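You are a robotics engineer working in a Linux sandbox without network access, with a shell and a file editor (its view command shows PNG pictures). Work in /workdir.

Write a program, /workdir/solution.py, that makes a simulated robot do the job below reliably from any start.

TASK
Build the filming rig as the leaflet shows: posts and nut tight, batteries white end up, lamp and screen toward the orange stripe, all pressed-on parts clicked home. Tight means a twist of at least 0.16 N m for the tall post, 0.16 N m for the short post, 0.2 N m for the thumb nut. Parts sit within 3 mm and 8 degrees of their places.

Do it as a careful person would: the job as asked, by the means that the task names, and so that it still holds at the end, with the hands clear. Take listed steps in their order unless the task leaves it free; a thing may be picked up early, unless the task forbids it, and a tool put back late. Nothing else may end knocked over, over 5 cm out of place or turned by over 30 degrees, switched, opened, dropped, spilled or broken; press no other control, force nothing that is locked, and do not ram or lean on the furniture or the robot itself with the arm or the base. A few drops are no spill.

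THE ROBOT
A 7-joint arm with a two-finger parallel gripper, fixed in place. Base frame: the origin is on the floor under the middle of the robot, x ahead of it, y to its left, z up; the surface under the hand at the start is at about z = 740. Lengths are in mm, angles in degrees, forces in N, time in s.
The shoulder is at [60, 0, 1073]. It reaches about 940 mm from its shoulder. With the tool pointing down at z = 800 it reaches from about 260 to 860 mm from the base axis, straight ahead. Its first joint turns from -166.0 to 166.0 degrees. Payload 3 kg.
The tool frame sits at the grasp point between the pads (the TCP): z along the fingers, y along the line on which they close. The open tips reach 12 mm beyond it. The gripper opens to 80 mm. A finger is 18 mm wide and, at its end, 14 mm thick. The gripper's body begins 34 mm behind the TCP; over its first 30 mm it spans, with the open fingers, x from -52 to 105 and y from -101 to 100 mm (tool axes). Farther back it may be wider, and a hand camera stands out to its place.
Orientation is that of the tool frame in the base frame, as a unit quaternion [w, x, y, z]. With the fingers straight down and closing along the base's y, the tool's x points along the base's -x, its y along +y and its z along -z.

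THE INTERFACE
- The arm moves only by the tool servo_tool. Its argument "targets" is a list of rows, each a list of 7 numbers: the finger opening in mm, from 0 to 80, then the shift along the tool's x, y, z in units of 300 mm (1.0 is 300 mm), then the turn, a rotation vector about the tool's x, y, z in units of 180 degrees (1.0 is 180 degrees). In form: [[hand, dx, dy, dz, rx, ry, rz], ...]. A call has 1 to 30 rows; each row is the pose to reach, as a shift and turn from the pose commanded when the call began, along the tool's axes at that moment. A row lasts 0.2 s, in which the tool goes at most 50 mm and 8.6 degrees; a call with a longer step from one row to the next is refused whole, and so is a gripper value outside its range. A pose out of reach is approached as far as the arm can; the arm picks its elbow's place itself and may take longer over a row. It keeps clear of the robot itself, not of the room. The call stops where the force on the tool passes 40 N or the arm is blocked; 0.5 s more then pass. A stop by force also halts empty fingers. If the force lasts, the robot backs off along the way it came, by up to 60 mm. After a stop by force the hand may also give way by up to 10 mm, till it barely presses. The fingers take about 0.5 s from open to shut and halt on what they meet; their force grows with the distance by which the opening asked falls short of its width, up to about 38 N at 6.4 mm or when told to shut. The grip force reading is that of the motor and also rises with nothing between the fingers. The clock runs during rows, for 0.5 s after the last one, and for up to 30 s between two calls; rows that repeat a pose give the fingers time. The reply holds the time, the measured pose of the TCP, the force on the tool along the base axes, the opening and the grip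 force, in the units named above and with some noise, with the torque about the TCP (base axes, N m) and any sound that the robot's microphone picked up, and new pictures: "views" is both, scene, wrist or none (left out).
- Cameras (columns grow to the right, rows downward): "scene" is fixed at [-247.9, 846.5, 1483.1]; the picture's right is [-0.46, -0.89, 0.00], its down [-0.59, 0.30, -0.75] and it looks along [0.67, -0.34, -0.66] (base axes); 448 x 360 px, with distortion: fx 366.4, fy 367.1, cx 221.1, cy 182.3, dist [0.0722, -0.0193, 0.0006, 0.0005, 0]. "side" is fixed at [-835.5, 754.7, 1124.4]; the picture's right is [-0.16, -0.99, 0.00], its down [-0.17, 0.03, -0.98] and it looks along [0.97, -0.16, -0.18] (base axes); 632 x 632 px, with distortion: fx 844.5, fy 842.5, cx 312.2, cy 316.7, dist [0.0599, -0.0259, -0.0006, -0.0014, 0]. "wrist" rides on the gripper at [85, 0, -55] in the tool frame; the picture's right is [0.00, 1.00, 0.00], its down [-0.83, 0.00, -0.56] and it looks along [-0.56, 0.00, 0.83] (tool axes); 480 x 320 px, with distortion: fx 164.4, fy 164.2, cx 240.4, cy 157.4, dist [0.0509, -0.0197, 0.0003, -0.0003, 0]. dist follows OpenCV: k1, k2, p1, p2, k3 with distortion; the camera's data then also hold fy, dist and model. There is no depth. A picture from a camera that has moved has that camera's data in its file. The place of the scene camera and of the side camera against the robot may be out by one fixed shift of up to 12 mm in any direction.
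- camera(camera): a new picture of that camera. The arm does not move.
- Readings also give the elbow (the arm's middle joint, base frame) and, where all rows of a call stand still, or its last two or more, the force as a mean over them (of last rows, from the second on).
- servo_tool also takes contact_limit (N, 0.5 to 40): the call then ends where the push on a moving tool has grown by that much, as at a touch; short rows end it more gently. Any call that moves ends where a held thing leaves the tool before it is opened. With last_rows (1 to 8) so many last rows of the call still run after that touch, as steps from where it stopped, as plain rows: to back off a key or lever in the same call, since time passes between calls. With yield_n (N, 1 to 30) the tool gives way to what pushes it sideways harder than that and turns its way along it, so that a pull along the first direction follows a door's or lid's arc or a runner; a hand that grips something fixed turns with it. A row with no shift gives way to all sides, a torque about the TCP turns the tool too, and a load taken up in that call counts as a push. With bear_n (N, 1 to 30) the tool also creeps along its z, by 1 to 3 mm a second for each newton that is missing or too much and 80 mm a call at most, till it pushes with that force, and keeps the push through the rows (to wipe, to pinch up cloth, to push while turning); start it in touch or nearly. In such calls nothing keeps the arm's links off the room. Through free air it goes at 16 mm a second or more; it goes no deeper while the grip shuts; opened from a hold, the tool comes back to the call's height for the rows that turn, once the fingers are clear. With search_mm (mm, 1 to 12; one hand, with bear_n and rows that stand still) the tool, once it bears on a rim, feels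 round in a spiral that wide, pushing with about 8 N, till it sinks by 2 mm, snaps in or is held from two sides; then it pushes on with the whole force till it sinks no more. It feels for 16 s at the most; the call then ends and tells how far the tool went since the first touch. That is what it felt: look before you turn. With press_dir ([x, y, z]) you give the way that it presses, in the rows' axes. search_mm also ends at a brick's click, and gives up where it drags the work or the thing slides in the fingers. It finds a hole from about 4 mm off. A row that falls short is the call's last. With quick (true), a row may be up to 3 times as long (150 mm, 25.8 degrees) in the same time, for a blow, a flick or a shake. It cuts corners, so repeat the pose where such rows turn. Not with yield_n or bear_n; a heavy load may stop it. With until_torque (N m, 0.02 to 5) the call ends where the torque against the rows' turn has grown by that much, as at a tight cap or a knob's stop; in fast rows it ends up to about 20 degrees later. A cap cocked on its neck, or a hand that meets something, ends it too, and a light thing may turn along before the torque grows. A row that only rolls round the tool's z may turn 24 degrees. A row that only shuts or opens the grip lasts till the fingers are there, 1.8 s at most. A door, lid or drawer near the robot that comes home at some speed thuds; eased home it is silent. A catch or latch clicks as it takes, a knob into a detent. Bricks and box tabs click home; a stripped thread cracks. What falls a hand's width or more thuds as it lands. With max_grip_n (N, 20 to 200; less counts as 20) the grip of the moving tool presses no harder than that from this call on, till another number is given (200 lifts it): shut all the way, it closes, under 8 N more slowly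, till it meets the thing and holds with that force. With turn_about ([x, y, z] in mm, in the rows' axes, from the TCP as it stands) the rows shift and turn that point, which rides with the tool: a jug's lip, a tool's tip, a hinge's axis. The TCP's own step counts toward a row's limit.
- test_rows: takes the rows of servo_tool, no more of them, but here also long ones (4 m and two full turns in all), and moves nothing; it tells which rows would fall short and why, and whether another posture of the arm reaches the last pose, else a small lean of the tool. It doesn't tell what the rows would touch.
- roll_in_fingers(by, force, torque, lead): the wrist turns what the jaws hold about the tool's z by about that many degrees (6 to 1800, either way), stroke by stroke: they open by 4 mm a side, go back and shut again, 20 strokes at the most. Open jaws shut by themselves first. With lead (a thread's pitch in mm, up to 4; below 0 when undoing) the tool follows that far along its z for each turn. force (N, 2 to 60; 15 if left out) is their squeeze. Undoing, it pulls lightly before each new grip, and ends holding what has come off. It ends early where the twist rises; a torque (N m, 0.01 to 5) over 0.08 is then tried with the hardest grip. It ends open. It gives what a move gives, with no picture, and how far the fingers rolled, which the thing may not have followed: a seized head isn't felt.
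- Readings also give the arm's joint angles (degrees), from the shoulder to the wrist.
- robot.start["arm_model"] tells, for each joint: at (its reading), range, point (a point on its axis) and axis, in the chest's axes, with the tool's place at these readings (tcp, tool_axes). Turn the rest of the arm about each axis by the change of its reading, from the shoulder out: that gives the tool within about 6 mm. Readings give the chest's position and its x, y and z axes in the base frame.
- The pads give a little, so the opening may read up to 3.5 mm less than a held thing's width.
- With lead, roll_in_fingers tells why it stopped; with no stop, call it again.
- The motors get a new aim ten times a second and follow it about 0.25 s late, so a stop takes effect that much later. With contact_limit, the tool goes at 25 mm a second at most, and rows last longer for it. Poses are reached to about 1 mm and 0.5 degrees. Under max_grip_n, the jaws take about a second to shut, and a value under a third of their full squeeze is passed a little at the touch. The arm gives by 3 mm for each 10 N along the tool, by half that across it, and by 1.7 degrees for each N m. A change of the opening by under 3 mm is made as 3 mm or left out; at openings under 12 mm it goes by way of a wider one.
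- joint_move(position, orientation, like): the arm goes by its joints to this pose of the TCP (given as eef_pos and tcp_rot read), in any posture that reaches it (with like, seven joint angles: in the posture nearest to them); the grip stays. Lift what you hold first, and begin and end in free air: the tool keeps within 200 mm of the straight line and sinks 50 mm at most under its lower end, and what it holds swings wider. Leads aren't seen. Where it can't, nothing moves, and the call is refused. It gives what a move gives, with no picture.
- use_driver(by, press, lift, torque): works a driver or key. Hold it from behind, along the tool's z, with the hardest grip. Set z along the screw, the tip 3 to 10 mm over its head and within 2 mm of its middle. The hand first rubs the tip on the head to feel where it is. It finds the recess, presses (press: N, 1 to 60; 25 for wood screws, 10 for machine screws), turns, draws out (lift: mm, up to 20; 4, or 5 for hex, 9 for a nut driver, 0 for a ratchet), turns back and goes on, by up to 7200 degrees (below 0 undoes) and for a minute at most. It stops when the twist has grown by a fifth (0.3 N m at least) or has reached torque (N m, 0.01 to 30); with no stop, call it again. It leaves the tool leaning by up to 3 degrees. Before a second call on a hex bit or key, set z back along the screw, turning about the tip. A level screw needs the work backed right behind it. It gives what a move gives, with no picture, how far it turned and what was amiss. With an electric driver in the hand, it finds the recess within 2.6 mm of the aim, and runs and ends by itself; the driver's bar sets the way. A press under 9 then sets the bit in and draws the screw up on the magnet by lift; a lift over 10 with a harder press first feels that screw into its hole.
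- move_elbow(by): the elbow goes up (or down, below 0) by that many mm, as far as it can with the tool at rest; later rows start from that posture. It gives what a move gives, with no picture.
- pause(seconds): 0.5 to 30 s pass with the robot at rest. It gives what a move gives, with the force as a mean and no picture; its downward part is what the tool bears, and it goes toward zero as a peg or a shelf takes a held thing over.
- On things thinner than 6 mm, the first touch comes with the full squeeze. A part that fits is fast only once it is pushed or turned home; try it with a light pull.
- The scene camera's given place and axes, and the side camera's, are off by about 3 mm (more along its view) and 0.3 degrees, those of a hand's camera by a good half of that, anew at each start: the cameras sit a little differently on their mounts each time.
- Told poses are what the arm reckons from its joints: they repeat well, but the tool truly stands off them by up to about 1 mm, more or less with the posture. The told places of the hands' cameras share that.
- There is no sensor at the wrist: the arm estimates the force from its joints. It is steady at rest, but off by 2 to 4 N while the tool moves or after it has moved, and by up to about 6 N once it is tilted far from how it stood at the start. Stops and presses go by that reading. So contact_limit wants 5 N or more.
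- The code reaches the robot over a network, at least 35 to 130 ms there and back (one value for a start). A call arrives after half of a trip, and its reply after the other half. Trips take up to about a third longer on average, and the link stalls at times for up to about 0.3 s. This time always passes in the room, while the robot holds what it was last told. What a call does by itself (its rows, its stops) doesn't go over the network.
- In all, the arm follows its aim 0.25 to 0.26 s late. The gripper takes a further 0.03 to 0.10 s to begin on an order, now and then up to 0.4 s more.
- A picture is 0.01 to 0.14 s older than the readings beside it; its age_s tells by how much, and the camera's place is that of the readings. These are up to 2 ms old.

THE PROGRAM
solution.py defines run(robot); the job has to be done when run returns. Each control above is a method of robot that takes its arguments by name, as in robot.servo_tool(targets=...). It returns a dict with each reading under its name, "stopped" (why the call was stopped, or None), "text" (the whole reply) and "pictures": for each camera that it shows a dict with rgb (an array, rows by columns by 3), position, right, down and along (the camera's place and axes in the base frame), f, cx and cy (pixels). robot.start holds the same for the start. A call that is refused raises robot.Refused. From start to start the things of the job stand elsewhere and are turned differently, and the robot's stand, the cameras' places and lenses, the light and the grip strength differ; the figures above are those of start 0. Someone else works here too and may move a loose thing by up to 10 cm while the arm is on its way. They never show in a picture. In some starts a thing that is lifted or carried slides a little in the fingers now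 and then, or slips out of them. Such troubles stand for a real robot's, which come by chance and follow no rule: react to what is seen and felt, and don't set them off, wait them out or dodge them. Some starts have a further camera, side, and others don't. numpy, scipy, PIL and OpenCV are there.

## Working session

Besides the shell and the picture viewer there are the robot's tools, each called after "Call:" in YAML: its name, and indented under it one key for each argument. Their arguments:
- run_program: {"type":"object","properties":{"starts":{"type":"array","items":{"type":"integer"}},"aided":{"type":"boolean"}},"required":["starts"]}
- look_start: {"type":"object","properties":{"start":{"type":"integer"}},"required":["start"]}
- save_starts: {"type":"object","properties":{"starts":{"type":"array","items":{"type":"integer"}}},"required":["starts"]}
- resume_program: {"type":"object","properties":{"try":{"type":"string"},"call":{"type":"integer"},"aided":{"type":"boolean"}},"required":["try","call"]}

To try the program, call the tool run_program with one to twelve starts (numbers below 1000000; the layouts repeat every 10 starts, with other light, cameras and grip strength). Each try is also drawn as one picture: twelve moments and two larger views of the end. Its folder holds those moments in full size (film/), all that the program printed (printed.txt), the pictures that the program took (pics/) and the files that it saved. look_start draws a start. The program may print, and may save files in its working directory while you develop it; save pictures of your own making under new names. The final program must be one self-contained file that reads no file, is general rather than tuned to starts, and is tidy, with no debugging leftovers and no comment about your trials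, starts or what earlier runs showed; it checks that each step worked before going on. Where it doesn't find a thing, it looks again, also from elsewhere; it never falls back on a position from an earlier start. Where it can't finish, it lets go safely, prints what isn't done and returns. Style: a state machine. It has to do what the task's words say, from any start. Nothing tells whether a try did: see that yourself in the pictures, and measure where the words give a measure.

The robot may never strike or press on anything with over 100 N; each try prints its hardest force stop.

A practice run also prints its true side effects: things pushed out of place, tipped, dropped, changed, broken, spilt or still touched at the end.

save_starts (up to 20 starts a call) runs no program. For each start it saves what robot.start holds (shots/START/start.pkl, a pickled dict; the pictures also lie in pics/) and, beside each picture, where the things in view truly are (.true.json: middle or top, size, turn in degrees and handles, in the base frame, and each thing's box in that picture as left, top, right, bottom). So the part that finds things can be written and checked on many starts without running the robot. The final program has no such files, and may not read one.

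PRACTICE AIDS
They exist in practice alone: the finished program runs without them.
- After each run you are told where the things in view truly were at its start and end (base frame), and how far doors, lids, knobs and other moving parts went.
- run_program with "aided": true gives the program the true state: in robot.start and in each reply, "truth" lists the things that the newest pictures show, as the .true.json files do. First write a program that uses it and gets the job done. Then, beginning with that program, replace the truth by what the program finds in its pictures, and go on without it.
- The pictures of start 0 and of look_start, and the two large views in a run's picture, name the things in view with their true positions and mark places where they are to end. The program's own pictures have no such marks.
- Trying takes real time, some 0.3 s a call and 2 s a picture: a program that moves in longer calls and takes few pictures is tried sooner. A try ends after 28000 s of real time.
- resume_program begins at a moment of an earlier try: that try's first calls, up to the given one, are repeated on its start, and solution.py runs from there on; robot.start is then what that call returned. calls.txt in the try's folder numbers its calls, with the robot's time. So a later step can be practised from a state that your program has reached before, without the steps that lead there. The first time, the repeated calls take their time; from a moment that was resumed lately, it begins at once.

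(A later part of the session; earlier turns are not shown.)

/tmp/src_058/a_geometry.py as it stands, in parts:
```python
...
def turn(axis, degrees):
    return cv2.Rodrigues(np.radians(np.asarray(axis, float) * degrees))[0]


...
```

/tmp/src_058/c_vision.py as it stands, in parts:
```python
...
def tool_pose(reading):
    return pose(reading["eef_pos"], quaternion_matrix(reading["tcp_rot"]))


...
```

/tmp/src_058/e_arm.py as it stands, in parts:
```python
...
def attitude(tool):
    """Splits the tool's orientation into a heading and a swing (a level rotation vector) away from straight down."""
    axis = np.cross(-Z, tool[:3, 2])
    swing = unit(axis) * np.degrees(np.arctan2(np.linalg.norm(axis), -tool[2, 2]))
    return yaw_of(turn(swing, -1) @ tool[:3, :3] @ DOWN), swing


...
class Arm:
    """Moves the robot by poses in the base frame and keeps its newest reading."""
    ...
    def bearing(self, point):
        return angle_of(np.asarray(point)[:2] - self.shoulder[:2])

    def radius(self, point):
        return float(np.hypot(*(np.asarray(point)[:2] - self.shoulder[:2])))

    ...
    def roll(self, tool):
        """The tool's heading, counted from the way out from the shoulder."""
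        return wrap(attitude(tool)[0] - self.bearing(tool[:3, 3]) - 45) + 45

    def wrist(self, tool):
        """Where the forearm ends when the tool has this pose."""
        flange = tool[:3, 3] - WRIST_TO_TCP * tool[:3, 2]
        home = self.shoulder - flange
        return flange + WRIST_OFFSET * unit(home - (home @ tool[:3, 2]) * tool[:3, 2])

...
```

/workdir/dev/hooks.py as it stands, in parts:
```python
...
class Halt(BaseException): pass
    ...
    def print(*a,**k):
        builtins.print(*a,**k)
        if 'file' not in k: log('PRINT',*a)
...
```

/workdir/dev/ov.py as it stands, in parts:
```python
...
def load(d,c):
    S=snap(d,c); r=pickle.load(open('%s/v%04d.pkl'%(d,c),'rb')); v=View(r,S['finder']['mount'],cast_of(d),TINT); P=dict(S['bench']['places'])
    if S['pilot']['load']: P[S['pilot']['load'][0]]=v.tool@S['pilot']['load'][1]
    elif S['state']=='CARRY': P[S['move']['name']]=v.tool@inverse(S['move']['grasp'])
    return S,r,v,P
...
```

```bash
cd /workdir; cat src/e_arm.py src/f_bench.py
```

```text
# ---------------------------------------------------------------- the arm

UPPER_ARM, FOREARM, WRIST_OFFSET, WRIST_TO_TCP = 326.6, 392.8, 88.0, 207.0
LEAD = 1.15  # how far the threads advance in a turn
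ROLL_RANGE = (-106, 196)  # the heading, counted from the way out from the shoulder, that the last joint allows


class Trouble(Exception):
    """A step did not work."""


class OutOfReach(Trouble):
    """The arm could not take a pose."""


def attitude(tool):
    """Splits the tool's orientation into a heading and a swing (a level rotation vector) away from straight down."""
    axis = np.cross(-Z, tool[:3, 2])
    swing = unit(axis) * np.degrees(np.arctan2(np.linalg.norm(axis), -tool[2, 2]))
    return yaw_of(turn(swing, -1) @ tool[:3, :3] @ DOWN), swing


def line(start, goal, step=40.0, turn_step=8.0, count=None):
    """Poses on the straight way from start to goal."""
    spin = Rotation.from_matrix(goal[:3, :3] @ start[:3, :3].T).as_rotvec(degrees=True)
    count = count or max(1, int(np.ceil(max(distance(start, goal) / step, np.linalg.norm(spin) / turn_step))))
    return [pose(start[:3, 3] + (goal[:3, 3] - start[:3, 3]) * k / count, turn(spin, k / count) @ start[:3, :3])
            for k in range(1, count + 1)]


def backed(tool, length):
    """The pose drawn back along the fingers."""
    return tool @ pose((0, 0, -length))


def raised(matrix, height):
    return shifted(matrix, Z * height)


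class Arm:
    """Moves the robot by poses in the base frame and keeps its newest reading."""

    def __init__(self, robot):
        self.robot = robot
        self.reading = robot.start
        self.aim = self.tool
        self.opening = min(80.0, robot.start["width"])
        self.shoulder = np.array(robot.start["chest position"]) + np.array(robot.start["chest axes"])[0] * 60
        self.snaps = 0

    @property
    def tool(self):
        return tool_pose(self.reading)

    @property
    def width(self):
        return self.reading["width"]

    @property
    def force(self):
        return np.array(self.reading.get("mean force", self.reading["contact_force"]), float)

    def bearing(self, point):
        return angle_of(np.asarray(point)[:2] - self.shoulder[:2])

    def radius(self, point):
        return float(np.hypot(*(np.asarray(point)[:2] - self.shoulder[:2])))

    def spot(self, bearing, radius, height):
        """The point at this bearing and radius from the shoulder, and at this height over the floor."""
        return np.r_[(self.shoulder + direction(bearing) * radius)[:2], height]

    def roll(self, tool):
        """The tool's heading, counted from the way out from the shoulder."""
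        return wrap(attitude(tool)[0] - self.bearing(tool[:3, 3]) - 45) + 45

    def wrist(self, tool):
        """Where the forearm ends when the tool has this pose."""
        flange = tool[:3, 3] - WRIST_TO_TCP * tool[:3, 2]
        home = self.shoulder - flange
        return flange + WRIST_OFFSET * unit(home - (home @ tool[:3, 2]) * tool[:3, 2])

    def spare_reach(self, tool):
        """How much farther the arm could stretch at this pose; below zero if it cannot take it."""
        stretch = np.linalg.norm(self.wrist(tool) - self.shoulder)
        roll, sideways = self.roll(tool), abs(attitude(tool)[1] @ direction(self.bearing(tool[:3, 3])))
        spare_roll = min(roll - ROLL_RANGE[0], ROLL_RANGE[1] - roll) - max(sideways - 15, 0)
        return min(UPPER_ARM + FOREARM - stretch, stretch - 270, 3 * spare_roll)

    def spare_upright(self, point):
        """How much farther the arm could stretch with the hand pointing down at this point."""
        rise = point[2] + WRIST_TO_TCP - self.shoulder[2]
        return UPPER_ARM + FOREARM - np.hypot(self.radius(point) - WRIST_OFFSET, rise)

    def sweep(self, start, goal):
        """Poses from start to goal, round the shoulder, that roll the way the last joint allows."""
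        first, last = (np.r_[self.radius(t[:3, 3]), self.bearing(t[:3, 3]), t[2, 3], self.roll(t),
                             turn(Z, -self.bearing(t[:3, 3])) @ attitude(t)[1]] for t in (start, goal))
        change = last - first
        turning = (abs(change[1] + change[3]) + np.linalg.norm(change[4:])
                   + abs(change[1]) * np.radians(np.linalg.norm(last[4:])))
        count = max(1, int(np.ceil(max(distance(start, goal) / 35, turning / 7.5))))
        poses = []
        for k in range(1, count + 1):
            radius, bearing, height, roll, *swing = first + change * k / count
            position = self.spot(bearing, radius, height)
            poses.append(pose(position, turn(Z, bearing) @ turn(swing, 1) @ turn(Z, roll) @ DOWN))
        return poses

    def within_reach(self, tool):
        """The pose, drawn in toward the shoulder if the arm is too short for it."""
        excess = np.linalg.norm(self.wrist(tool) - self.shoulder) - (UPPER_ARM + FOREARM - 3)
        return shifted(tool, -direction(self.bearing(tool[:3, 3])) * max(1.1 * excess, 0))

    def call(self, name, **arguments):
        """Uses one of the robot's controls; gives the reason if it was stopped."""
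        self.reading = getattr(self.robot, name)(**arguments)
        self.reading.get("heard") and log("HEARD", self.reading["heard"])  #dev
        self.snaps += any(sound in str(self.reading.get("heard")) for sound in ("snap", "click"))
        return self.reading["stopped"]

    def follow(self, poses, opening=None, **options):
        """Goes through the poses; gives the reason if it was stopped."""
        if opening is not None:
            self.opening = float(np.clip(opening, 0, 80))
        steps = [step for start, goal in zip([self.aim, *poses], poses) for step in line(start, goal, 45, 8.3)]
        while steps:
            relative = [inverse(self.aim) @ step for step in steps[:30]]
            spins = Rotation.from_matrix([r[:3, :3] for r in relative]).as_rotvec() / np.pi
            count = next((k for k, spin in enumerate(spins) if np.linalg.norm(spin) > 0.9), len(spins))
            rows = [[self.opening, *(r[:3, 3] / 300).tolist(), *s.tolist()] for r, s in zip(relative[:count], spins)]
            stopped = self.call("servo_tool", targets=rows, **options)
            if not stopped and "out of reach" in self.reading["text"]:
                stopped = "out of reach"
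            if stopped or "bear_n" in options:
                self.aim = self.tool
                return stopped
            self.aim, steps = steps[count - 1], steps[count:]
        return None

    def fly(self, poses, opening=None):
        """Goes through free air, where the measured pose also corrects the reckoned aim."""
        stopped = self.follow([*poses, poses[-1]], opening)
        if stopped:
            raise (OutOfReach if stopped == "out of reach" else Trouble)("the arm was stopped on its way: " + stopped)
        self.aim = line(self.aim, self.tool, count=2)[0]

    def settle(self, goal):
        """Comes to a pose in free air as closely as the readings tell."""
        for _ in range(4):
            self.fly(line(self.aim, goal, 8))
            if distance(self.tool, goal) < 0.3:
                break

    def creep(self, goal, step=3.0):
        """Goes slowly to goal or until it meets something; gives the distance that is left."""
        for _ in range(4):
            before = self.tool
            stopped = self.follow(line(self.aim, goal, step), contact_limit=7)
            if not stopped or distance(before, self.tool) < 2:
                break
        return distance(self.tool, goal)

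    def hold(self, rows=1, opening=None, **options):
        """Keeps the pose for so many rows, while the fingers or the options act."""
        return self.follow([self.aim] * rows, opening, **options)

    def shut(self, force):
        self.hold(1, 0, max_grip_n=force)

    def search(self, width):
        """Bears down lightly and feels round for the way in."""
        self.hold(5, bear_n=8, search_mm=width, press_dir=(self.aim[:3, :3].T @ -Z).tolist())

    def wind(self, degrees, force, torque):
        """One stroke of screwing down, which leaves the fingers open; tells whether the twist rose to torque."""
        stopped = self.call("roll_in_fingers", by=float(degrees), force=force, torque=torque, lead=LEAD)
        self.aim, self.opening = self.tool, min(self.width, 80)
        if "hold nothing" in str(stopped):
            raise Trouble("there was nothing to screw down")
        return "twist" in str(stopped)


# ---------------------------------------------------------------- what is known of the bench

NEAR = 25.0  # gaps wider than this do not matter


@lru_cache(None)
def hand_shape(opening):
    """The fingers, the gripper's body, the camera and the wrist, in the tool's frame."""
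    half = opening / 2
    fingers = [box(width, sorted((side * half, side * (half + thickness))), height) for side in (1, -1)
               for width, thickness, height in ((18, 14, (-8, 12)), (20, 19, (-22, -8)), (21, 25, (-34, -22)))]
    body = box(42, 204, (-70, -34)), box(64, 204, (-110, -70)), box((-53, -20), 34, (-84, -44))
    camera = box((77, 109), 28, (-86, -48)), box((20, 56), 12, (-106, -79)), box((56, 78), 12, (-94, -70))
    wrist = rod(90, (-265, -108)), box((0, 72), (-72, 0), (-148, -108))
    return Shape(*fingers, *body, *camera, *wrist, spacing=200)


WRIST = Shape(box(125, 125, (-65, 100)), spacing=200)  # the room that the joints above the hand take up


def lowest(shape, place):
    return (shape.corners @ place[2, :3]).min() + place[2, 3]


def gap_between(shape, places, other, other_place):
    """The narrowest gap between a shape at these places and another one, as far as it is under NEAR."""
    between = np.linalg.inv(places) @ other_place
    middles = between[:, :3, :3] @ other.middle + between[:, :3, 3]
    between = between[shape.gap(middles) < other.radius + NEAR]
    gap = NEAR
    for solid, points, poses in ((other, shape.tips, np.linalg.inv(between)), (shape, other.cloud, between)):
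        x, y, z = inside = np.hstack(poses[:, :3, :3] @ points.T + poses[:, :3, 3:]) if len(poses) else np.zeros((3, 0))
        low, high = solid.low - gap, solid.high + gap
        near = (x > low[0]) & (x < high[0]) & (y > low[1]) & (y < high[1]) & (z > low[2]) & (z < high[2])
        gap = solid.gap(inside.T[near]).min(initial=gap)
    return gap


def depth_in(sides, points):
    """How far each point lies inside a convex outline, seen from above."""
    return -(points[:, :2] @ sides[:, :2].T + sides[:, 2]).max(1)


class Bench:
    """The table, the room round it, and the places of the things."""
    CELL, SPAN = 6, 200

    def __init__(self, shoulder):
        self.shoulder = shoulder
        self.table = TABLE_HEIGHT
        self.places = {}
        self.bases = dict.fromkeys(IN_BLOCK, "block")  # what each thing sits in or on, if not the table
        self.missing = {name: {name: np.eye(4)} for name in LOOSE}  # each with the poses of all that it carries
        self.missing["block"].update(IN_BLOCK)
        self.last_seen = {}  # for the missing parts that may have fallen
        self.bare = np.zeros((2 * self.SPAN, 2 * self.SPAN), np.uint8)  # the cells at which table has been seen
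        self.cells = (np.indices((*self.bare.shape, 1)).reshape(3, -1).T - (self.SPAN, self.SPAN, 0)) * self.CELL
        self.rim = self.walls = None  # the outlines of the table and of the room

    def note(self, view):
        """Marks where the picture shows bare table. The room is taken to hold that and the way to the shoulder."""
        bare = view.table_share(self.cells + Z * self.table).reshape(self.bare.shape) > 0.7
        self.bare |= cv2.morphologyEx(bare.astype(np.uint8), cv2.MORPH_OPEN, np.ones((3, 3)))
        count, labels, sizes, _ = cv2.connectedComponentsWithStats(self.bare)
        if count > 1:
            table = self.cells[labels.ravel() == 1 + sizes[1:, cv2.CC_STAT_AREA].argmax(), :2]
            corners = cv2.convexHull(np.float32(table))[:, 0]
            self.rim, self.walls = (ConvexHull(points).equations for points in (corners, [*corners, self.shoulder[:2]]))

    def is_bare(self, points):
        x, y = np.clip(np.rint(points[:, :2] / self.CELL).astype(int) + self.SPAN, 0, 2 * self.SPAN - 1).T
        return self.bare[x, y] > 0

    def is_open(self, points):
        """Which points lie over the part of the table that the job can be on: not behind the leaflet or far off."""
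        inside = (depth_in(self.rim, points) > 12) & (np.abs(np.hypot(*(points - self.shoulder)[:, :2].T) - 620) < 380)
        if "leaflet" in self.places:
            x, y, _ = apply(inverse(self.places["leaflet"]), points).T
            inside &= (y < 0) | (np.abs(x) > SHAPES["leaflet"].high[0] + 12)
        return inside

    def surface(self, points, things=None):
        """The points, moved up or down onto the table or onto the things, by default all, that stand there."""
        sky = points.mean(0) + 1e5 * Z
        rays = np.c_[points[:, :2], np.full(len(points), self.table)] - sky
        shares = [shape.hits(apply(inverse(place), sky), rays @ place[:3, :3]).min(1)
                  for shape, place in things or self.others(["leaflet"])]
        return sky + rays * np.min([np.ones(len(points)), *shares], axis=0)[:, None]

    def hides(self, eye, point, ignore=()):
        """Whether anything stands between an eye and a point."""
        return any(shape.hides(apply(inverse(place), eye), apply(inverse(place), [point]))[0]
                   for shape, place in self.others(ignore))

    def stands(self, name):
        """Whether a thing stands upright on the table or sits in its base."""
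        place = self.places[name]
        return tilt_of(place) < 45 if name in self.bases else tilt_of(place) < 1 and place[2, 3] < self.table + 3

    def is_loose(self, name):
        """Whether a thing is a part that is not in or on any other."""
        return name in STEPS and name not in self.bases

    def group(self, name):
        """The thing and all that it carries."""
        return [name, *(member for rider, base in self.bases.items() if base == name for member in self.group(rider))]

    def root(self, name):
        """The thing on the table that carries this one."""
        return self.root(self.bases[name]) if name in self.bases else name

    def things(self, names):
        return [(SHAPES[name], self.places[name]) for name in names]

    def others(self, names=()):
        return self.things(name for name in self.places if name not in names)

    def put(self, name, place, base=None):
        self.forget(name)
        self.places[name] = place
        if base:
            self.bases[name] = base

    def forget(self, name):
        self.places.pop(name, None)
        self.bases.pop(name, None)

    def lose(self, name):
        """Notes that a thing, with all that it carries, has been moved to an unknown place."""
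        back = inverse(self.places[name])
        self.missing[name] = {member: back @ self.places.pop(member) for member in self.group(name)}

    def mislay(self, name, spot):
        """Notes that a part lies in some unknown way near a spot."""
        self.forget(name)
        self.last_seen[name] = spot
        self.missing[name] = {name: np.eye(4)}

    def regain(self, name, place):
        self.last_seen.pop(name, None)
        self.places.update({member: place @ inside for member, inside in self.missing.pop(name).items()})

    def move(self, name, motion):
        for member in self.group(name):
            self.places[member] = motion @ self.places[member]

    def seat(self, name):
        return self.places[STEPS[name].base] @ pose(STEPS[name].seat)

    def seats(self, name):
        """The seat, and the seat turned round if the part fits either way."""
        return [self.seat(name) @ upright(yaw=yaw) for yaw in ((0, 180) if name in REVERSIBLE else (0,))]

    def holders(self, name):
        """The places in which other things can hold a part, each with that thing."""
        homes = {STEPS[name].base: pose(STEPS[name].seat), **({"block": IN_BLOCK[name]} if name in IN_BLOCK else {})}
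        return [(base, self.places[base] @ home) for base, home in homes.items() if base in self.places]

    def gaps(self, shape, places, ignore=()):
        """The narrowest gap that a shape at these places leaves to each thing near it, and to the walls."""
        gaps = {"wall": min(depth_in(self.walls, apply(place, shape.corners)).min() for place in places)}
        middles = np.array([apply(place, shape.middle) for place in places])
        for name, own_place in self.places.items():
            apart = np.linalg.norm(middles - apply(own_place, SHAPES[name].middle), axis=1).min()
            if name not in ignore and apart < shape.radius + SHAPES[name].radius + NEAR:
                gaps[name] = gap_between(shape, places, SHAPES[name], own_place)
        return gaps

    def touches(self, name, place, gap):
        return min(self.gaps(SHAPES[name], [place]).values()) < gap

    def hand_gaps(self, tools, opening, ignore=()):
        hand = hand_shape(round(opening))
        return {**self.gaps(hand, tools, ignore), "table": min(lowest(hand, tool) for tool in tools) - self.table}


# ---------------------------------------------------------------- moving about

CAMERA = np.array([85.0, 0, -55])  # the hand camera's place in the tool's frame
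SIGHT = np.array([-0.5, 0, 0.866])  # a line of sight from it that passes clear of the fingers


class Pilot:
    """Takes the hand, and what it holds, from place to place over the things on the bench."""
    MARGIN = 16

    def __init__(self, arm, bench):
        self.arm, self.bench = arm, bench
        self.load = None  # the name of the held part and its pose in the tool's frame

    def clearance(self, tools, opening):
        """The narrowest gap that the hand and its load leave to anything at these poses."""
        gaps = self.bench.hand_gaps(tools, opening)
        gaps["wall"] += self.MARGIN
        if self.load:
            name, held = self.load
            places = [tool @ held for tool in tools]
            gaps["load"] = min(self.bench.gaps(SHAPES[name], places).values())
            gaps["table"] = min(gaps["table"], *(lowest(SHAPES[name], place) - self.bench.table for place in places))
        wrists = [pose(self.arm.wrist(tool)) for tool in tools]
        gaps["wrist"] = min(self.bench.gaps(WRIST, wrists).values()) + self.MARGIN
        return min(gaps.values())

    def route(self, goal, opening):
        """Straight up, across at the lowest clear height, and straight down; None if no height is clear."""
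        arm, start = self.arm, self.arm.aim
        for height in np.arange(min(start[2, 3], goal[2, 3]), self.bench.table + 420, 15):
            first, last = (arm.within_reach(raised(tool, max(height - tool[2, 3], 0))) for tool in (start, goal))
            across = [arm.within_reach(tool) for tool in arm.sweep(first, last)]
            if all(self.clearance([tool], opening) >= self.MARGIN for tool in (first, *across)):
                return [*line(start, first, 30), first, *across, last, *line(last, goal, 20)]
        return None

    def travel(self, goal, opening=None):
        route = self.route(goal, max(opening or 0, self.arm.width))
        if not route:
            raise Trouble("no clear way was found")
        self.arm.fly(route, opening)

    def viewpoints(self, target, size, count, ignore=()):
        """Poses that show a thing of this size from different sides."""
        bearing, chosen = self.arm.bearing(target), {}
        options = itertools.product((0, 45, -45, 85, -85, 135, 180), (0, 18, 35), (1, 1.3, 1.7, 2.3))
        for roll, lean, scale in sorted(options, key=lambda o: abs(o[0]) / 150 + o[1] / 40 + o[2]):
            tool = tool_at(target, bearing + roll, lean) @ pose(-CAMERA - SIGHT * scale * max(125, 1.2 * size))
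            if (all(abs(roll - taken) > 40 for taken in chosen) and self.arm.spare_reach(tool) > 8
                    and not self.bench.hides(apply(tool, CAMERA), target, ignore)
                    and self.clearance([tool], 80) >= self.MARGIN):
                chosen[roll] = tool
                if len(chosen) == count:
                    break
        return sorted(chosen.values(), key=lambda tool: abs(self.arm.roll(tool) - self.arm.roll(self.arm.aim)))
```

```bash
cd /workdir; sed -n 107,146p runs/058_start7017/log.txt | cut -c1-250; sed -n 452,462p runs/058_start7017/calls.txt | cut -c1-400; ls runs/058_start7017 | head -20; cat dev/st.py
```

```text
#361 DROP right battery row 6 foot 143 w 0.0
#361 PRINT right battery, carry: dropped on purpose
#361 == RECOVER right battery real 811s sim 1110
#364 == PLAN right battery real 812s sim 1113
#373 lie right battery 1818 (734 26 r135) 0.10 0.10 0.10 => 0.10 up(0.06 0.29 -0.95) at(616 18 775)  ERR(135.1 164.5 27.7 t90/163)
#381 lie right battery 2821 (524 26 r135)  => 0.09 up(0.06 0.18 -0.98) at(612 16 781)  ERR(130.5 162.2 33.7 t90/169)
#389 lie right battery 2821 (629 -156 r135)  => 0.04 up(-0.00 -0.00 1.00) at(492 -158 766)  ERR(11.3 -11.7 19.1 t90/0)
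#397 refit clamp s0.72 n351 c0.71 d(-0.1 -0.0 0.0|-0.0 0.0 0.3) ERR(0.2 0.9 1.7 y0.1)
#397 lie right battery 2820 (629 209 r135) 0.11 => 0.09 up(-0.00 -0.22 -0.98) at(611 275 775)  ERR(-63.0 -28.1 -98.2 t0/167)
#403 lie right battery 2558 (839 -156 r135)  => 0.04 up(0.00 0.98 -0.20) at(976 -192 755)  ERR(494.7 -46.5 8.0 t90/102)
#412 refit windscreen s0.44 n334 c0.88 d(-0.0 -0.4 -0.0|-0.0 -0.0 -0.0) ERR(0.8 0.9 1.3)
#412 lie right battery 2821 (419 -156 r135) 0.53 0.16 0.16 0.15 => 0.53 up(-0.00 1.00 0.00) at(483 -145 749)  ERR(1.6 1.1 1.6 t90/90)
#420 refit windscreen s0.26 n413 c0.92 d(-0.3 -1.4 -0.0|0.0 0.0 -0.0) ERR(0.5 -0.5 1.3)
#420 lie right battery 216 (482 -144 r38) 0.49 0.16 0.15 0.13 => 0.49 up(0.00 1.00 0.00) at(482 -145 749)  ERR(1.3 0.9 1.6 t90/90)
#420 MOVE TURN right battery (0, 0, 25) lean 60 {'grip': 4, 'strain': 2, 'table': 4, 'lean': 15}
#422 refit right battery s0.79 n85 c0.41 d(-0.6 -0.7 0.0|-0.0 -0.0 -0.2) ERR(0.6 0.2 1.6 t90/90)
#428 gripped 12.2 [-0.5 -0.1 -0.3] [-3. -1.  2.]
#430 PRINT right battery, carry: the arm was stopped on its way: stopped in row 4: the held thing left the tool; the commanded pose is now the measured one
#430 == RECOVER right battery real 1251s sim 1335
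#433 == PLAN right battery real 1252s sim 1340
#441 refit windscreen s0.39 n430 c0.91 d(0.5 1.1 -0.0|0.0 -0.0 0.0) ERR(1.0 0.6 1.3)
#441 lie right battery 2821 (480 -140 r135) 0.59 0.19 0.17 0.15 => 0.59 up(0.00 1.00 0.00) at(483 -150 749)  ERR(1.9 0.6 1.6 t90/90)
#449 refit windscreen s0.27 n417 c0.94 d(-0.1 -1.0 0.0|0.0 0.0 -0.0) ERR(0.9 -0.4 1.3)
#449 lie right battery 216 (482 -150 r38) 0.51 0.18 0.15 0.14 => 0.51 up(-0.00 1.00 -0.00) at(483 -150 749)  ERR(1.9 0.7 1.6 t90/90)
#449 MOVE TURN right battery (0, 0, 35) lean 67 {'grip': 4, 'strain': 3, 'table': 4, 'lean': 15}
#451 refit right battery s0.82 n91 c0.44 d(-1.5 -0.6 -0.0|-0.0 -0.0 0.3) ERR(0.5 0.2 1.6 t90/90)
#457 gripped 12.8 [ 0.1  0.1 -0.3] [-3.  1.  1.]
#459 PRINT right battery, carry: the arm was stopped on its way: out of reach
#459 == RECOVER right battery real 1298s sim 1396
#462 held right battery s0.51 n21 c0.30 d(-0.1 0.2 -0.2|-0.0 0.2 0.0) s0 0.51 c0 0.30 w12.8 ERR(0.3 0.7 1.9 t90/90) ERR(0.0 0.7 2.1 t90/90)
#471 refit plate s0.60 n1958 c0.79 d(0.4 -0.1 0.0|-0.0 0.0 0.0) ERR(0.1 1.7 2.6 y0.1)
#479 refit windscreen s0.25 n421 c0.93 d(-0.1 -0.1 -0.0|0.0 0.0 -0.0) ERR(0.8 -0.5 1.3)
#479 lie right battery 216 (481 -150 r38) 0.46 0.14 0.14 0.12 => 0.46 up(0.00 1.00 0.00) at(480 -151 749)  ERR(1.3 0.7 1.6 t90/90)
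#479 == PLAN right battery real 1330s sim 1433
#479 MOVE TURN right battery (0, 0, 44) lean 75 {'grip': 5, 'strain': 4, 'table': 4, 'lean': 15}
#481 refit right battery s0.85 n94 c0.48 d(-2.1 -1.0 -0.0|-0.0 -0.0 0.5) ERR(-0.6 -0.3 1.6 t90/90)
#487 gripped 12.9 [-0.4  0.3  0.1] [-3. -1.  2.]
#489 PRINT right battery, carry: the arm was stopped on its way: out of reach
#489 == RECOVER right battery real 1345s sim 1457
#492 held right battery s0.75 n21 c0.28 d(1.0 0.1 3.1|-0.0 -0.2 -0.0) s0 0.38 c0 0.35 w12.6 ERR(0.7 -0.0 2.9 t85/90) ERR(0.6 -0.2 -0.2 t85/90)
452 1381.4 s servo_tool
453 1382.4 s servo_tool
454 1383.3 s servo_tool
455 1384.2 s servo_tool
456 1386.4 s servo_tool
457 1387.4 s servo_tool
458 1389.3 s servo_tool
459 1395.7 s servo_tool
460 1397.3 s servo_tool
461 1403.7 s servo_tool
462 1403.7 s camera
calls.txt
film
film.png
log.txt
pics
printed.txt
s0000_SURVEY.pkl
s0044_APPROACH.pkl
s0044_PLAN.pkl
s0046_GRIP.pkl
s0052_CARRY.pkl
s0054_ALIGN.pkl
s0055_INSERT.pkl
s0059_RELEASE.pkl
s0060_SCREW.pkl
s0084_CHECK.pkl
s0088_APPROACH.pkl
s0088_PLAN.pkl
s0090_GRIP.pkl
s0096_CARRY.pkl
# loads a snapshot for offline planning: exec(open('dev/st.py').read()); arm,b,pl,pi,F=state(run,call)
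__n=__name__; __name__='x'; exec(open('/workdir/dev/ov.py').read()); exec(open('/workdir/dev/hooks.py').read()); __name__=__n
def log(*a): print(*a)
def state(run,c):
    S=snap('runs/'+run,c+1); b=Bench(S['bench']['shoulder']); vars(b).update(S['bench']); arm=Arm.__new__(Arm); vars(arm).update(S['arm'])
    pl=Planner(arm,b); vars(pl).update(S['planner']); pi=Pilot(arm,b); pi.load=S['pilot']['load']; F=Finder.__new__(Finder); vars(F).update(S['finder'],arm=arm,bench=b,pilot=pi)
    return arm,b,pl,pi,F
def view(run,c,F=None):
    S,r,v,P=load('runs/'+run,c); DEV['truth']=r.get('truth',[]); return v
def costs(c): return {k:round(float(v),1) for k,v in c.items() if v>.5}
```

```bash
cd /workdir; sed -n 252,345p runs/058_start7019/log.txt | cut -c1-200
```

```text
#845 DROP windscreen row 6 foot 164 w 0.0
#845 PRINT windscreen, carry: dropped on purpose
#845 == RECOVER windscreen real 2268s sim 2247
#848 == PLAN windscreen real 2269s sim 2251
#856 lie windscreen 2821 (661 386 r135) 0.20 0.20 0.20 0.20 0.19 0.14 0.11 0.14 0.12 0.14 0.18 => 0.20 up(0.01 0.00 1.00) at(673 346 787)  ERR(-0.9 0.0 1.3)
#864 lie windscreen 274 (673 346 r42) 0.22 0.21 0.22 0.22 0.21 0.22 0.21 => 0.22 up(0.01 -0.01 1.00) at(673 346 787)  ERR(-1.2 0.0 1.4)
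#872 refit clamp s0.78 n427 c0.71 d(-0.3 0.1 0.0|-0.0 -0.0 0.2) ERR(-0.1 0.3 1.0 y0.0)
#872 lie windscreen 2821 (451 386 r135)  => 0.06 up(-0.01 0.96 -0.28) at(558 471 766)  ERR(-116.3 124.7 -19.7 t0/106)
#878 lie windscreen 2608 (871 386 r135)  => 0.00 up(-0.22 0.02 0.97) at(736 380 793)  ERR(61.6 34.4 6.6 t0/13)
#886 lie windscreen 2821 (556 203 r135)  => 0.01 up(-0.02 0.99 0.15) at(630 319 759)  ERR(-43.7 -26.9 -26.8 t0/81)
#892 lie windscreen 2662 (556 569 r135) 0.10 0.10 0.11 => 0.10 up(0.03 0.98 0.18) at(435 629 776)  ERR(-239.0 282.9 -10.2 t0/79)
#900 lie windscreen 2754 (766 203 r135)  => 0.02 up(0.01 -0.46 0.89) at(686 311 793)  ERR(12.4 -35.4 6.7 t0/27)
#906 lie windscreen 2044 (766 569 r135)  => 0.04 up(-0.00 0.02 1.00) at(622 521 899) microphone ERR(-51.5 175.1 112.6 t0/1)
#915 lie windscreen 2201 (346 203 r135)  => 0.05 up(-0.00 1.00 -0.00) at(290 163 760)  ERR(-384.0 -183.0 -26.2 t0/90)
#923 refit clamp s0.71 n477 c0.73 d(0.4 -0.3 0.0|-0.0 0.0 -0.1) ERR(0.3 -0.1 1.0 y-0.0)
#923 lie windscreen 2821 (346 569 r135) 0.14 0.14 0.14 0.13 0.12 0.13 0.14 0.11 => 0.14 up(-0.00 1.00 -0.00) at(397 655 771)  ERR(-277.5 309.0 -15.0 t0/90)
#929 lie windscreen 274 (396 654 r42) 0.10 0.12 0.15 0.18 0.15 0.14 => 0.18 up(0.03 0.95 -0.32) at(390 658 773)  ERR(-284.1 311.9 -13.1 t0/108)
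#933 lie windscreen 993 (976 203 r135)  => 0.02 up(-0.11 -0.30 0.95) at(898 167 763)  ERR(224.5 -178.8 -23.3 t0/18)
#937 lie windscreen 2244 (661 21 r135)  => 0.03 up(-0.01 0.98 -0.21) at(655 -60 760)  ERR(-18.8 -405.6 -26.3 t0/102)
#946 lie windscreen 2717 (241 386 r135)  => 0.02 up(-0.00 1.00 -0.00) at(208 257 760)  ERR(-466.0 -89.3 -26.2 t0/90)
#951 lie windscreen 1430 (451 21 r135)  => 0.00 up(0.00 0.00 1.00) at(0 0 22)  ERR(-674.0 -346.0 -764.2)
#983 search windscreen 0.11:0.03 0.00 0.03 0.01 0.01 0.03 0.01 0.01 0.01 0.01 0.04 0.02 0.02 0.02 0.06 0.04 0.01 0.02 0.02 0.02 0.03 0.02 0.02 0.02 0.02 0.04 0.10 0.00 0.02 0.01 0.02 0.01 0.00 0.04 0.
#983 PRINT windscreen, plan: not found: windscreen
#983 == RECOVER windscreen real 2526s sim 2599
#987 refit plate s0.56 n2802 c0.84 d(0.3 -0.0 0.0|-0.0 -0.0 0.0) ERR(-0.8 0.0 1.9 y0.4)
#987 == PLAN windscreen real 2531s sim 2615
#996 lie windscreen 2821 (687 340 r135) 0.22 0.23 0.22 0.22 0.23 0.16 0.11 0.13 0.10 0.13 0.23 => 0.23 up(0.01 -0.01 1.00) at(673 346 787)  ERR(-1.0 0.0 1.2)
#1004 lie windscreen 274 (673 346 r42) 0.23 0.22 0.23 0.22 0.22 0.22 0.20 => 0.23 up(-0.00 -0.01 1.00) at(673 346 787)  ERR(-1.2 -0.0 1.3)
#1004 MOVE TURN windscreen (0, 0, 20) lean 0 {}
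#1007 refit windscreen s0.30 n145 c0.95 d(0.4 0.5 0.0|0.0 0.0 0.0) ERR(-0.8 0.5 1.3)
#1013 gripped 31.5 [ 0.4  0.2 -0.7] [1. 0. 2.]
#1016 held windscreen s0.14 n43 c0.83 d(-0.1 0.0 -0.3|0.0 -0.0 -0.0) s0 0.13 c0 0.83 w23.8 ERR(-0.4 -0.8 1.5) ERR(-0.4 -0.7 1.8)
#1034 lie windscreen 274 (533 215 r42)  => 0.00 up(-0.00 0.00 -1.00) at(570 229 763)  ERR(54.8 -16.4 -54.4 t4/180)
#1034 == PLAN windscreen real 2605s sim 2727
#1042 lie windscreen 2821 (533 215 r135)  => 0.02 up(-0.00 1.00 -0.00) at(605 342 760)  ERR(101.5 139.0 -143.2 t3/90)
#1051 lie windscreen 2103 (323 215 r135)  => 0.05 up(0.00 1.00 -0.00) at(276 178 760)  ERR(-51.0 -68.9 -144.2 t3/90)
#1059 lie windscreen 2821 (743 215 r135)  => 0.02 up(-0.00 1.00 -0.00) at(691 318 784)  ERR(-20.7 111.8 -119.4 t2/90)
#1066 lie windscreen 1330 (428 32 r135)  => 0.03 up(-0.00 0.00 -1.00) at(390 74 763)  ERR(-59.0 17.1 -140.4 t2/180)
#1074 refit clamp s0.77 n425 c0.70 d(-0.0 0.4 0.0|-0.0 -0.0 0.1) ERR(0.3 0.3 1.0 y0.0)
#1074 lie windscreen 2821 (428 397 r135)  => 0.03 up(0.05 -0.24 -0.97) at(505 512 763)  ERR(98.5 136.8 -141.5 t2/166)
#1075 HEARD thud
#1078 lie windscreen 2516 (638 32 r135)  => 0.02 up(0.11 -0.64 0.76) at(770 54 763)  ERR(356.2 -278.9 4.0 t90/40)
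#1086 lie windscreen 2821 (638 397 r135) 0.10 0.10 0.13 => 0.13 up(-0.09 -0.12 -0.99) at(593 487 774)  ERR(179.1 154.2 15.0 t90/171)
#1094 lie windscreen 274 (593 487 r42) 0.14 0.18 0.11 0.13 0.25 0.11 0.16 0.10 0.13 0.17 0.10 => 0.25 up(0.17 -0.39 0.90) at(565 525 774)  ERR(151.1 192.5 14.8 t90/25)
#1102 lie windscreen 274 (565 525 r42) 0.10 0.10 0.11 0.11 0.15 0.13 0.11 0.13 0.12 => 0.15 up(0.00 1.00 0.00) at(530 533 771)  ERR(116.4 199.7 12.0 t90/90)
#1110 lie windscreen 274 (530 532 r42) 0.11 0.11 0.13 0.12 0.13 0.10 0.16 0.14 0.13 0.12 0.15 0.16 0.17 0.15 0.11 0.17 0.16 0.15 => 0.17 up(-0.02 0.90 0.43) at(539 527 781)  ERR(125.0 193.5 22.0 t90/6
#1119 lie windscreen 2649 (218 397 r135)  => 0.02 up(-0.00 1.00 -0.00) at(186 274 760)  ERR(-228.1 -58.9 0.8 t90/90)
#1125 lie windscreen 2735 (848 397 r135)  => 0.01 up(-0.00 1.00 -0.00) at(760 352 784)  ERR(346.3 19.2 24.6 t90/90)
#1131 lie windscreen 2734 (533 580 r135) 0.11 0.12 0.20 0.13 0.13 0.12 => 0.20 up(-0.00 1.00 0.00) at(573 549 771)  ERR(158.8 216.1 12.0 t90/90)
#1137 lie windscreen 274 (572 549 r42) 0.19 0.13 0.11 0.13 0.12 0.14 0.18 0.14 0.11 0.16 0.13 0.16 0.13 => 0.19 up(0.00 0.98 -0.19) at(581 544 771)  ERR(167.4 211.0 12.0 t90/101)
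#1137 MOVE NUDGE windscreen (0, 0, 0) lean 92 {'microphone': 3, 'lean': 3, 'cant': 6, 'cramp': 70, 'way': 9, 'rolls': 20}
#1138 PRINT windscreen, approach: the arm was stopped on its way: out of reach
#1138 == RECOVER windscreen real 2830s sim 2993
#1144 refit plate s0.64 n2160 c0.66 d(-0.9 0.2 0.0|0.0 0.0 0.0) ERR(-1.7 0.3 1.9 y0.4)
#1150 lie windscreen 274 (581 544 r42) 0.19 0.10 0.18 0.14 0.12 0.23 0.13 0.21 0.16 0.22 0.22 0.19 0.11 0.23 0.15 => 0.23 up(-0.00 1.00 0.00) at(587 549 771)  ERR(172.5 215.6 12.0 t90/90)
#1150 == PLAN windscreen real 2842s sim 3003
#1150 MOVE NUDGE windscreen (0, 0, 0) lean 115 {'phone': 2, 'reach': 5, 'lean': 7, 'holder': 2, 'cramp': 85, 'way': 9, 'rolls': 7}
#1151 PRINT windscreen, approach: the arm was stopped on its way: out of reach
#1151 == RECOVER windscreen real 2853s sim 3021
#1157 refit plate s0.64 n2169 c0.67 d(-0.1 0.4 0.0|0.0 0.0 0.0) ERR(-1.7 0.7 1.9 y0.5)
#1163 lie windscreen 274 (586 548 r42) 0.12 0.12 0.13 0.11 0.10 0.11 0.11 => 0.12 up(-0.30 -0.27 0.91) at(571 549 784)  ERR(156.7 216.3 25.0 t90/24)
#1163 == PLAN windscreen real 2865s sim 3034
#1169 lie windscreen 2630 (586 548 r135) 0.13 0.10 0.15 0.11 0.16 0.14 0.14 0.11 0.11 0.12 0.11 0.12 0.12 => 0.14 up(0.01 0.90 0.44) at(540 527 779)  ERR(125.6 194.4 19.7 t90/64)
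#1177 lie windscreen 274 (539 527 r42) 0.14 0.11 0.15 0.12 0.13 0.11 0.14 0.13 0.11 => 0.14 up(-0.01 0.91 0.42) at(537 531 777)  ERR(123.3 197.6 18.3 t90/65)
#1185 refit clamp s0.00 n0 c0.00 d(0.0 0.0 0.0|0.0 0.0 0.0) ERR(0.3 0.3 1.0 y0.0)
#1185 lie windscreen 2821 (376 548 r135) 0.13 0.15 0.12 0.13 0.11 0.12 0.12 0.11 0.11 0.14 0.13 0.10 => 0.13 up(0.31 -0.47 0.82) at(413 625 782)  ERR(-0.7 291.6 22.5 t90/34)
#1191 lie windscreen 2179 (796 548 r135) 0.12 0.13 => 0.13 up(0.03 -0.25 0.97) at(650 568 766)  ERR(236.3 235.2 6.9 t90/15)
#1197 lie windscreen 273 (650 568 r42) 0.13 0.12 0.13 0.13 0.14 => 0.14 up(0.10 -0.18 -0.98) at(637 548 775)  ERR(222.8 214.7 16.2 t90/168)
#1201 lie windscreen 274 (636 547 r42) 0.11 => 0.11 up(-0.01 0.97 0.22) at(640 555 778)  ERR(226.2 221.5 18.6 t90/77)
#1210 refit clamp s0.74 n444 c0.62 d(-0.1 -0.1 0.0|-0.0 0.0 0.0) ERR(0.2 0.2 1.0 y0.0)
#1210 lie windscreen 2821 (481 365 r135) 0.36 0.53 0.10 0.10 => 0.53 up(-0.00 1.00 0.00) at(413 333 760)  ERR(-0.6 0.3 0.8 t90/90)
#1218 lie windscreen 274 (413 333 r42) 0.51 0.41 => 0.51 up(-0.00 1.00 -0.00) at(413 334 760)  ERR(-0.8 0.6 0.8 t90/90)
#1218 MOVE TURN windscreen (0, 0, 30) lean 60 {'grip': 2, 'strain': 2, 'lean': 15}
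#1220 refit windscreen s0.36 n120 c0.88 d(-0.2 0.6 -0.0|-0.0 -0.0 -0.1) ERR(-1.1 1.2 0.8 t90/90)
#1226 gripped 30.4 [-0.3  0.1  0.1] [-1.  3.  0.]
#1228 PRINT windscreen, carry: the arm was stopped on its way: out of reach
#1228 == RECOVER windscreen real 3009s sim 3200
#1231 held windscreen s0.20 n34 c0.95 d(0.6 -0.1 0.6|-0.0 0.0 -0.0) s0 0.18 c0 0.95 w22.9 ERR(-0.1 -3.8 0.6 t90/90) ERR(0.1 -4.0 -0.2 t90/90)
#1239 refit plate s0.56 n2400 c0.78 d(1.3 -0.1 0.0|-0.0 -0.0 0.1) ERR(-0.5 0.6 1.9 y0.5)
#1248 lie windscreen 274 (412 334 r42) 0.50 0.38 => 0.50 up(-0.00 1.00 -0.00) at(412 339 760)  ERR(-0.4 1.0 0.8 t90/90)
#1248 == PLAN windscreen real 3034s sim 3237
#1248 MOVE TURN windscreen (0, 0, 30) lean 60 {'strain': 2, 'table': 2, 'lean': 15}
#1250 refit windscreen s0.29 n117 c0.86 d(-0.2 1.2 0.0|-0.0 -0.0 0.0) ERR(-0.6 2.1 0.8 t90/90)
#1256 gripped 23.7 [-0.6 -0.1 -0. ] [-1.  1. -1.]
#1259 held windscreen s0.20 n30 c1.00 d(-8.4 0.2 6.2|0.0 -0.0 0.0) s0 0.13 c0 1.00 w23.2 ERR(0.1 -0.7 -1.4) ERR(-1.0 -1.1 -11.7)
#1267 PRINT windscreen, set_down: the arm was stopped on its way: out of reach
#1267 == RECOVER windscreen real 3054s sim 3276
#1269 PRINT windscreen, recover: the arm was stopped on its way: out of reach
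#1269 == RECOVER windscreen real 3055s sim 3278
#1269 == FINISH windscreen real 3055s sim 3278
#1269 PRINT Not done: windscreen, clamp
#1271 PRINT windscreen, finish: the arm was stopped on its way: out of reach
```

```bash
cd /workdir; export OMP_NUM_THREADS=1 OPENBLAS_NUM_THREADS=1; cat > /tmp/a.py <<'E'
exec(open('dev/st.py').read())
import pickle,glob
np.set_printoptions(precision=1,suppress=True,linewidth=160)
def desc(arm,t): 
    h,s=attitude(t); br=arm.bearing(t[:3,3]); sw=turn(Z,-br)@s
    return 'pos %s r %.0f bearing %.0f roll %.0f swing(side %.0f, out %.0f) stretch %.0f'%(t[:3,3].round(),arm.radius(t[:3,3]),br,arm.roll(t),sw[0],-sw[1],np.linalg.norm(arm.wrist(t)-arm.shoulder))
for run,calls in (('058_start7017',(430,459,489,517,548,577)),('058_start7019',(1138,1151,1228,1267,1269)),('058_start7013',(822,))):
  for c in calls:
    f=glob.glob(f'runs/{run}/s{c:04d}_RECOVER.pkl')[0]; S=pickle.load(open(f,'rb'))
    arm=Arm.__new__(Arm); vars(arm).update(S['arm']); m=S['move']
    print(run,c); print('  at  ',desc(arm,arm.aim))
    print('  goal',desc(arm,m['goal']@m['grasp']))
    P=S['origin'][0] if 'origin' in S else S['']['origin'][0]
    print('  from',desc(arm,P@m['grasp']))
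    vs=sorted(glob.glob(f'runs/{run}/v*.pkl')); v=[x for x in vs if int(x[-8:-4])<=c][-1]; r=pickle.load(open(v,'rb')); print('  ',v[-8:-4],r['joint angles'],desc(arm,tool_pose(r)))
r=pickle.load(open('shots/0/start.pkl','rb')) if glob.glob('shots/0/start.pkl') else None
print(r['arm_model'] if r else os.listdir('shots'))
E
python3 /tmp/a.py
```

```text
058_start7017 430
  at   pos [ 489. -163.  804.] r 459 bearing -21 roll 122 swing(side 19, out -21) stretch 457
  goal pos [ 521. -332.  773.] r 568 bearing -36 roll 36 swing(side -35, out -49) stretch 680
  from pos [ 484. -152.  759.] r 450 bearing -20 roll 128 swing(side 24, out -19) stretch 451
   0422 [-153.3, -45.7, 124.7, 123.4, 59.9, 73.4, -178.1] pos [ 490. -168.  788.] r 461 bearing -21 roll 130 swing(side 23, out -19) stretch 458
058_start7017 459
  at   pos [ 474. -350.  804.] r 542 bearing -40 roll 45 swing(side -42, out -49) stretch 653
  goal pos [ 472. -361.  781.] r 547 bearing -41 roll 41 swing(side -44, out -51) stretch 670
  from pos [ 486. -165.  759.] r 456 bearing -21 roll 127 swing(side 18, out -14) stretch 435
   0451 [-139.4, -60.4, 110.8, 125.9, 74.4, 79.8, -181.1] pos [ 490. -177.  790.] r 465 bearing -22 roll 128 swing(side 18, out -14) stretch 439
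058_start7017 489
  at   pos [ 472. -344.  808.] r 537 bearing -40 roll 50 swing(side -44, out -51) stretch 656
  goal pos [ 470. -362.  788.] r 547 bearing -41 roll 41 swing(side -50, out -56) stretch 687
  from pos [ 485. -173.  758.] r 459 bearing -22 roll 129 swing(side 12, out -9) stretch 419
   0481 [-139.0, -51.3, 115.0, 130.1, 69.9, 64.1, -178.6] pos [ 489. -182.  791.] r 465 bearing -23 roll 129 swing(side 12, out -10) stretch 420
058_start7017 517
  at   pos [ 516. -328.  804.] r 562 bearing -36 roll 41 swing(side -33, out -47) stretch 661
  goal pos [ 517. -338.  773.] r 568 bearing -37 roll 37 swing(side -36, out -48) stretch 679
  from pos [ 481. -159.  759.] r 450 bearing -21 roll 126 swing(side 24, out -18) stretch 448
   0512 [-151.2, -48.5, 121.2, 123.9, 63.6, 75.9, -178.1] pos [ 486. -174.  789.] r 460 bearing -22 roll 128 swing(side 23, out -18) stretch 453
058_start7017 548
  at   pos [ 473. -352.  804.] r 543 bearing -40 roll 46 swing(side -42, out -49) stretch 652
  goal pos [ 470. -362.  781.] r 547 bearing -41 roll 41 swing(side -45, out -51) stretch 669
  from pos [ 483. -166.  759.] r 455 bearing -21 roll 127 swing(side 18, out -14) stretch 434
   0540 [-141.3, -56.3, 113.1, 126.5, 71.6, 76.2, -180.2] pos [ 488. -178.  790.] r 463 bearing -23 roll 128 swing(side 18, out -14) stretch 437
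058_start7017 577
  at   pos [ 475. -342.  808.] r 538 bearing -40 roll 50 swing(side -44, out -52) stretch 659
  goal pos [ 471. -361.  788.] r 547 bearing -41 roll 41 swing(side -50, out -56) stretch 687
  from pos [ 485. -172.  758.] r 458 bearing -22 roll 128 swing(side 12, out -9) stretch 418
   0570 [-138.8, -51.0, 115.1, 130.5, 70.1, 63.8, -178.3] pos [ 488. -179.  790.] r 464 bearing -23 roll 128 swing(side 12, out -9) stretch 418
058_start7019 1138
  at   pos [725. 390. 933.] r 771 bearing 30 roll 50 swing(side 9, out 11) stretch 648
  goal pos [526. 488. 812.] r 675 bearing 46 roll 91 swing(side -10, out 12) stretch 552
  from pos [637. 364. 772.] r 682 bearing 32 roll -82 swing(side -93, out 5) stretch 684
   1137 [163.7, -83.9, -91.6, 73.6, -80.4, 76.4, -23.3] pos [726. 388. 934.] r 771 bearing 30 roll 50 swing(side 9, out 11) stretch 648
058_start7019 1151
  at   pos [701. 403. 960.] r 757 bearing 32 roll 48 swing(side 8, out 10) stretch 640
  goal pos [444. 414. 828.] r 565 bearing 47 roll 164 swing(side 11, out -38) stretch 626
  from pos [572. 320. 859.] r 604 bearing 32 roll 196 swing(side -110, out -33) stretch 678
   1150 [163.8, -81.0, -90.9, 76.3, -78.4, 78.7, -19.8] pos [702. 403. 960.] r 757 bearing 32 roll 48 swing(side 8, out 10) stretch 640
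058_start7019 1228
  at   pos [505. 270. 808.] r 520 bearing 31 roll 4 swing(side 2, out -53) stretch 638
  goal pos [513. 264. 773.] r 524 bearing 30 roll -0 swing(side 0, out -60) stretch 670
  from pos [413. 323. 764.] r 479 bearing 42 roll 50 swing(side 23, out 19) stretch 366
   1220 [124.7, -81.8, -113.4, 140.5, -97.7, 39.2, -10.0] pos [414. 306. 794.] r 468 bearing 41 roll 52 swing(side 24, out 18) stretch 347
058_start7019 1267
  at   pos [503. 239. 782.] r 503 bearing 28 roll 1 swing(side -1, out -60) stretch 648
  goal pos [483. 228. 771.] r 480 bearing 28 roll 2 swing(side -2, out -60) stretch 627
  from pos [412. 332. 760.] r 484 bearing 43 roll 49 swing(side 23, out 20) stretch 371
   1259 [163.7, -79.8, -115.9, 82.5, -44.8, 118.7, 32.4] pos [483. 228. 790.] r 481 bearing 28 roll 2 swing(side -2, out -60) stretch 625
058_start7019 1269
  at   pos [504. 239. 783.] r 504 bearing 28 roll 1 swing(side -1, out -60) stretch 649
  goal pos [483. 228. 771.] r 480 bearing 28 roll 2 swing(side -2, out -60) stretch 627
  from pos [412. 332. 760.] r 484 bearing 43 roll 49 swing(side 23, out 20) stretch 371
   1259 [163.7, -79.8, -115.9, 82.5, -44.8, 118.7, 32.4] pos [483. 228. 790.] r 481 bearing 28 roll 2 swing(side -2, out -60) stretch 625
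058_start7013 822
  at   pos [ 38. 461. 790.] r 462 bearing 93 roll -3 swing(side -1, out 30) stretch 318
  goal pos [ 38. 512. 794.] r 512 bearing 92 roll -2 swing(side 3, out -60) stretch 655
  from pos [ 40. 489. 745.] r 490 bearing 92 roll 2 swing(side 3, out 120) stretch 444
   0821 [98.2, 27.5, -4.8, 155.5, -0.3, -32.7, 5.0] pos [ 38. 460. 792.] r 460 bearing 93 roll -3 swing(side -1, out 30) stretch 317
{'at': [57.56, -4.32, 0.06, 121.73, 0.0, 62.56, 57.63], 'range': [[-164.0, 164.0], [-99.0, 99.0], [-164.0, 164.0], [6.0, 174.0], [-164.0, 164.0], [-33.0, 179.0], [-209.0, 119.0]], 'point': [[60.0, 0.0, 0.0], [60.0, 0.0, 0.0], [47.2, -20.1, 315.1], [91.3, 49.4, 321.3], [294.2, 369.4, 217.7], [294.2, 369.4, 217.7], [341.3, 443.7, 110.8]], 'axis': [[0.0, 0.0, 1.0], [-0.844, 0.5364, 0.0], [-0.0404, -0.0635, 0.9972], [-0.8446, 0.5355, -0.0001], [0.4753, 0.7497, -0.4605], [-0.8446, 0.5354, -0.0001], [0.0003, 0.0003, -1.0]], 'slides': [False, False, False, False, False, False, False], 'tcp': [341.3, 443.7, 10.8], 'tool_axes': [[-1.0, 0.0001, -0.0003], [0.0001, 1.0, 0.0002], [0.0003, 0.0003, -1.0]]}
```

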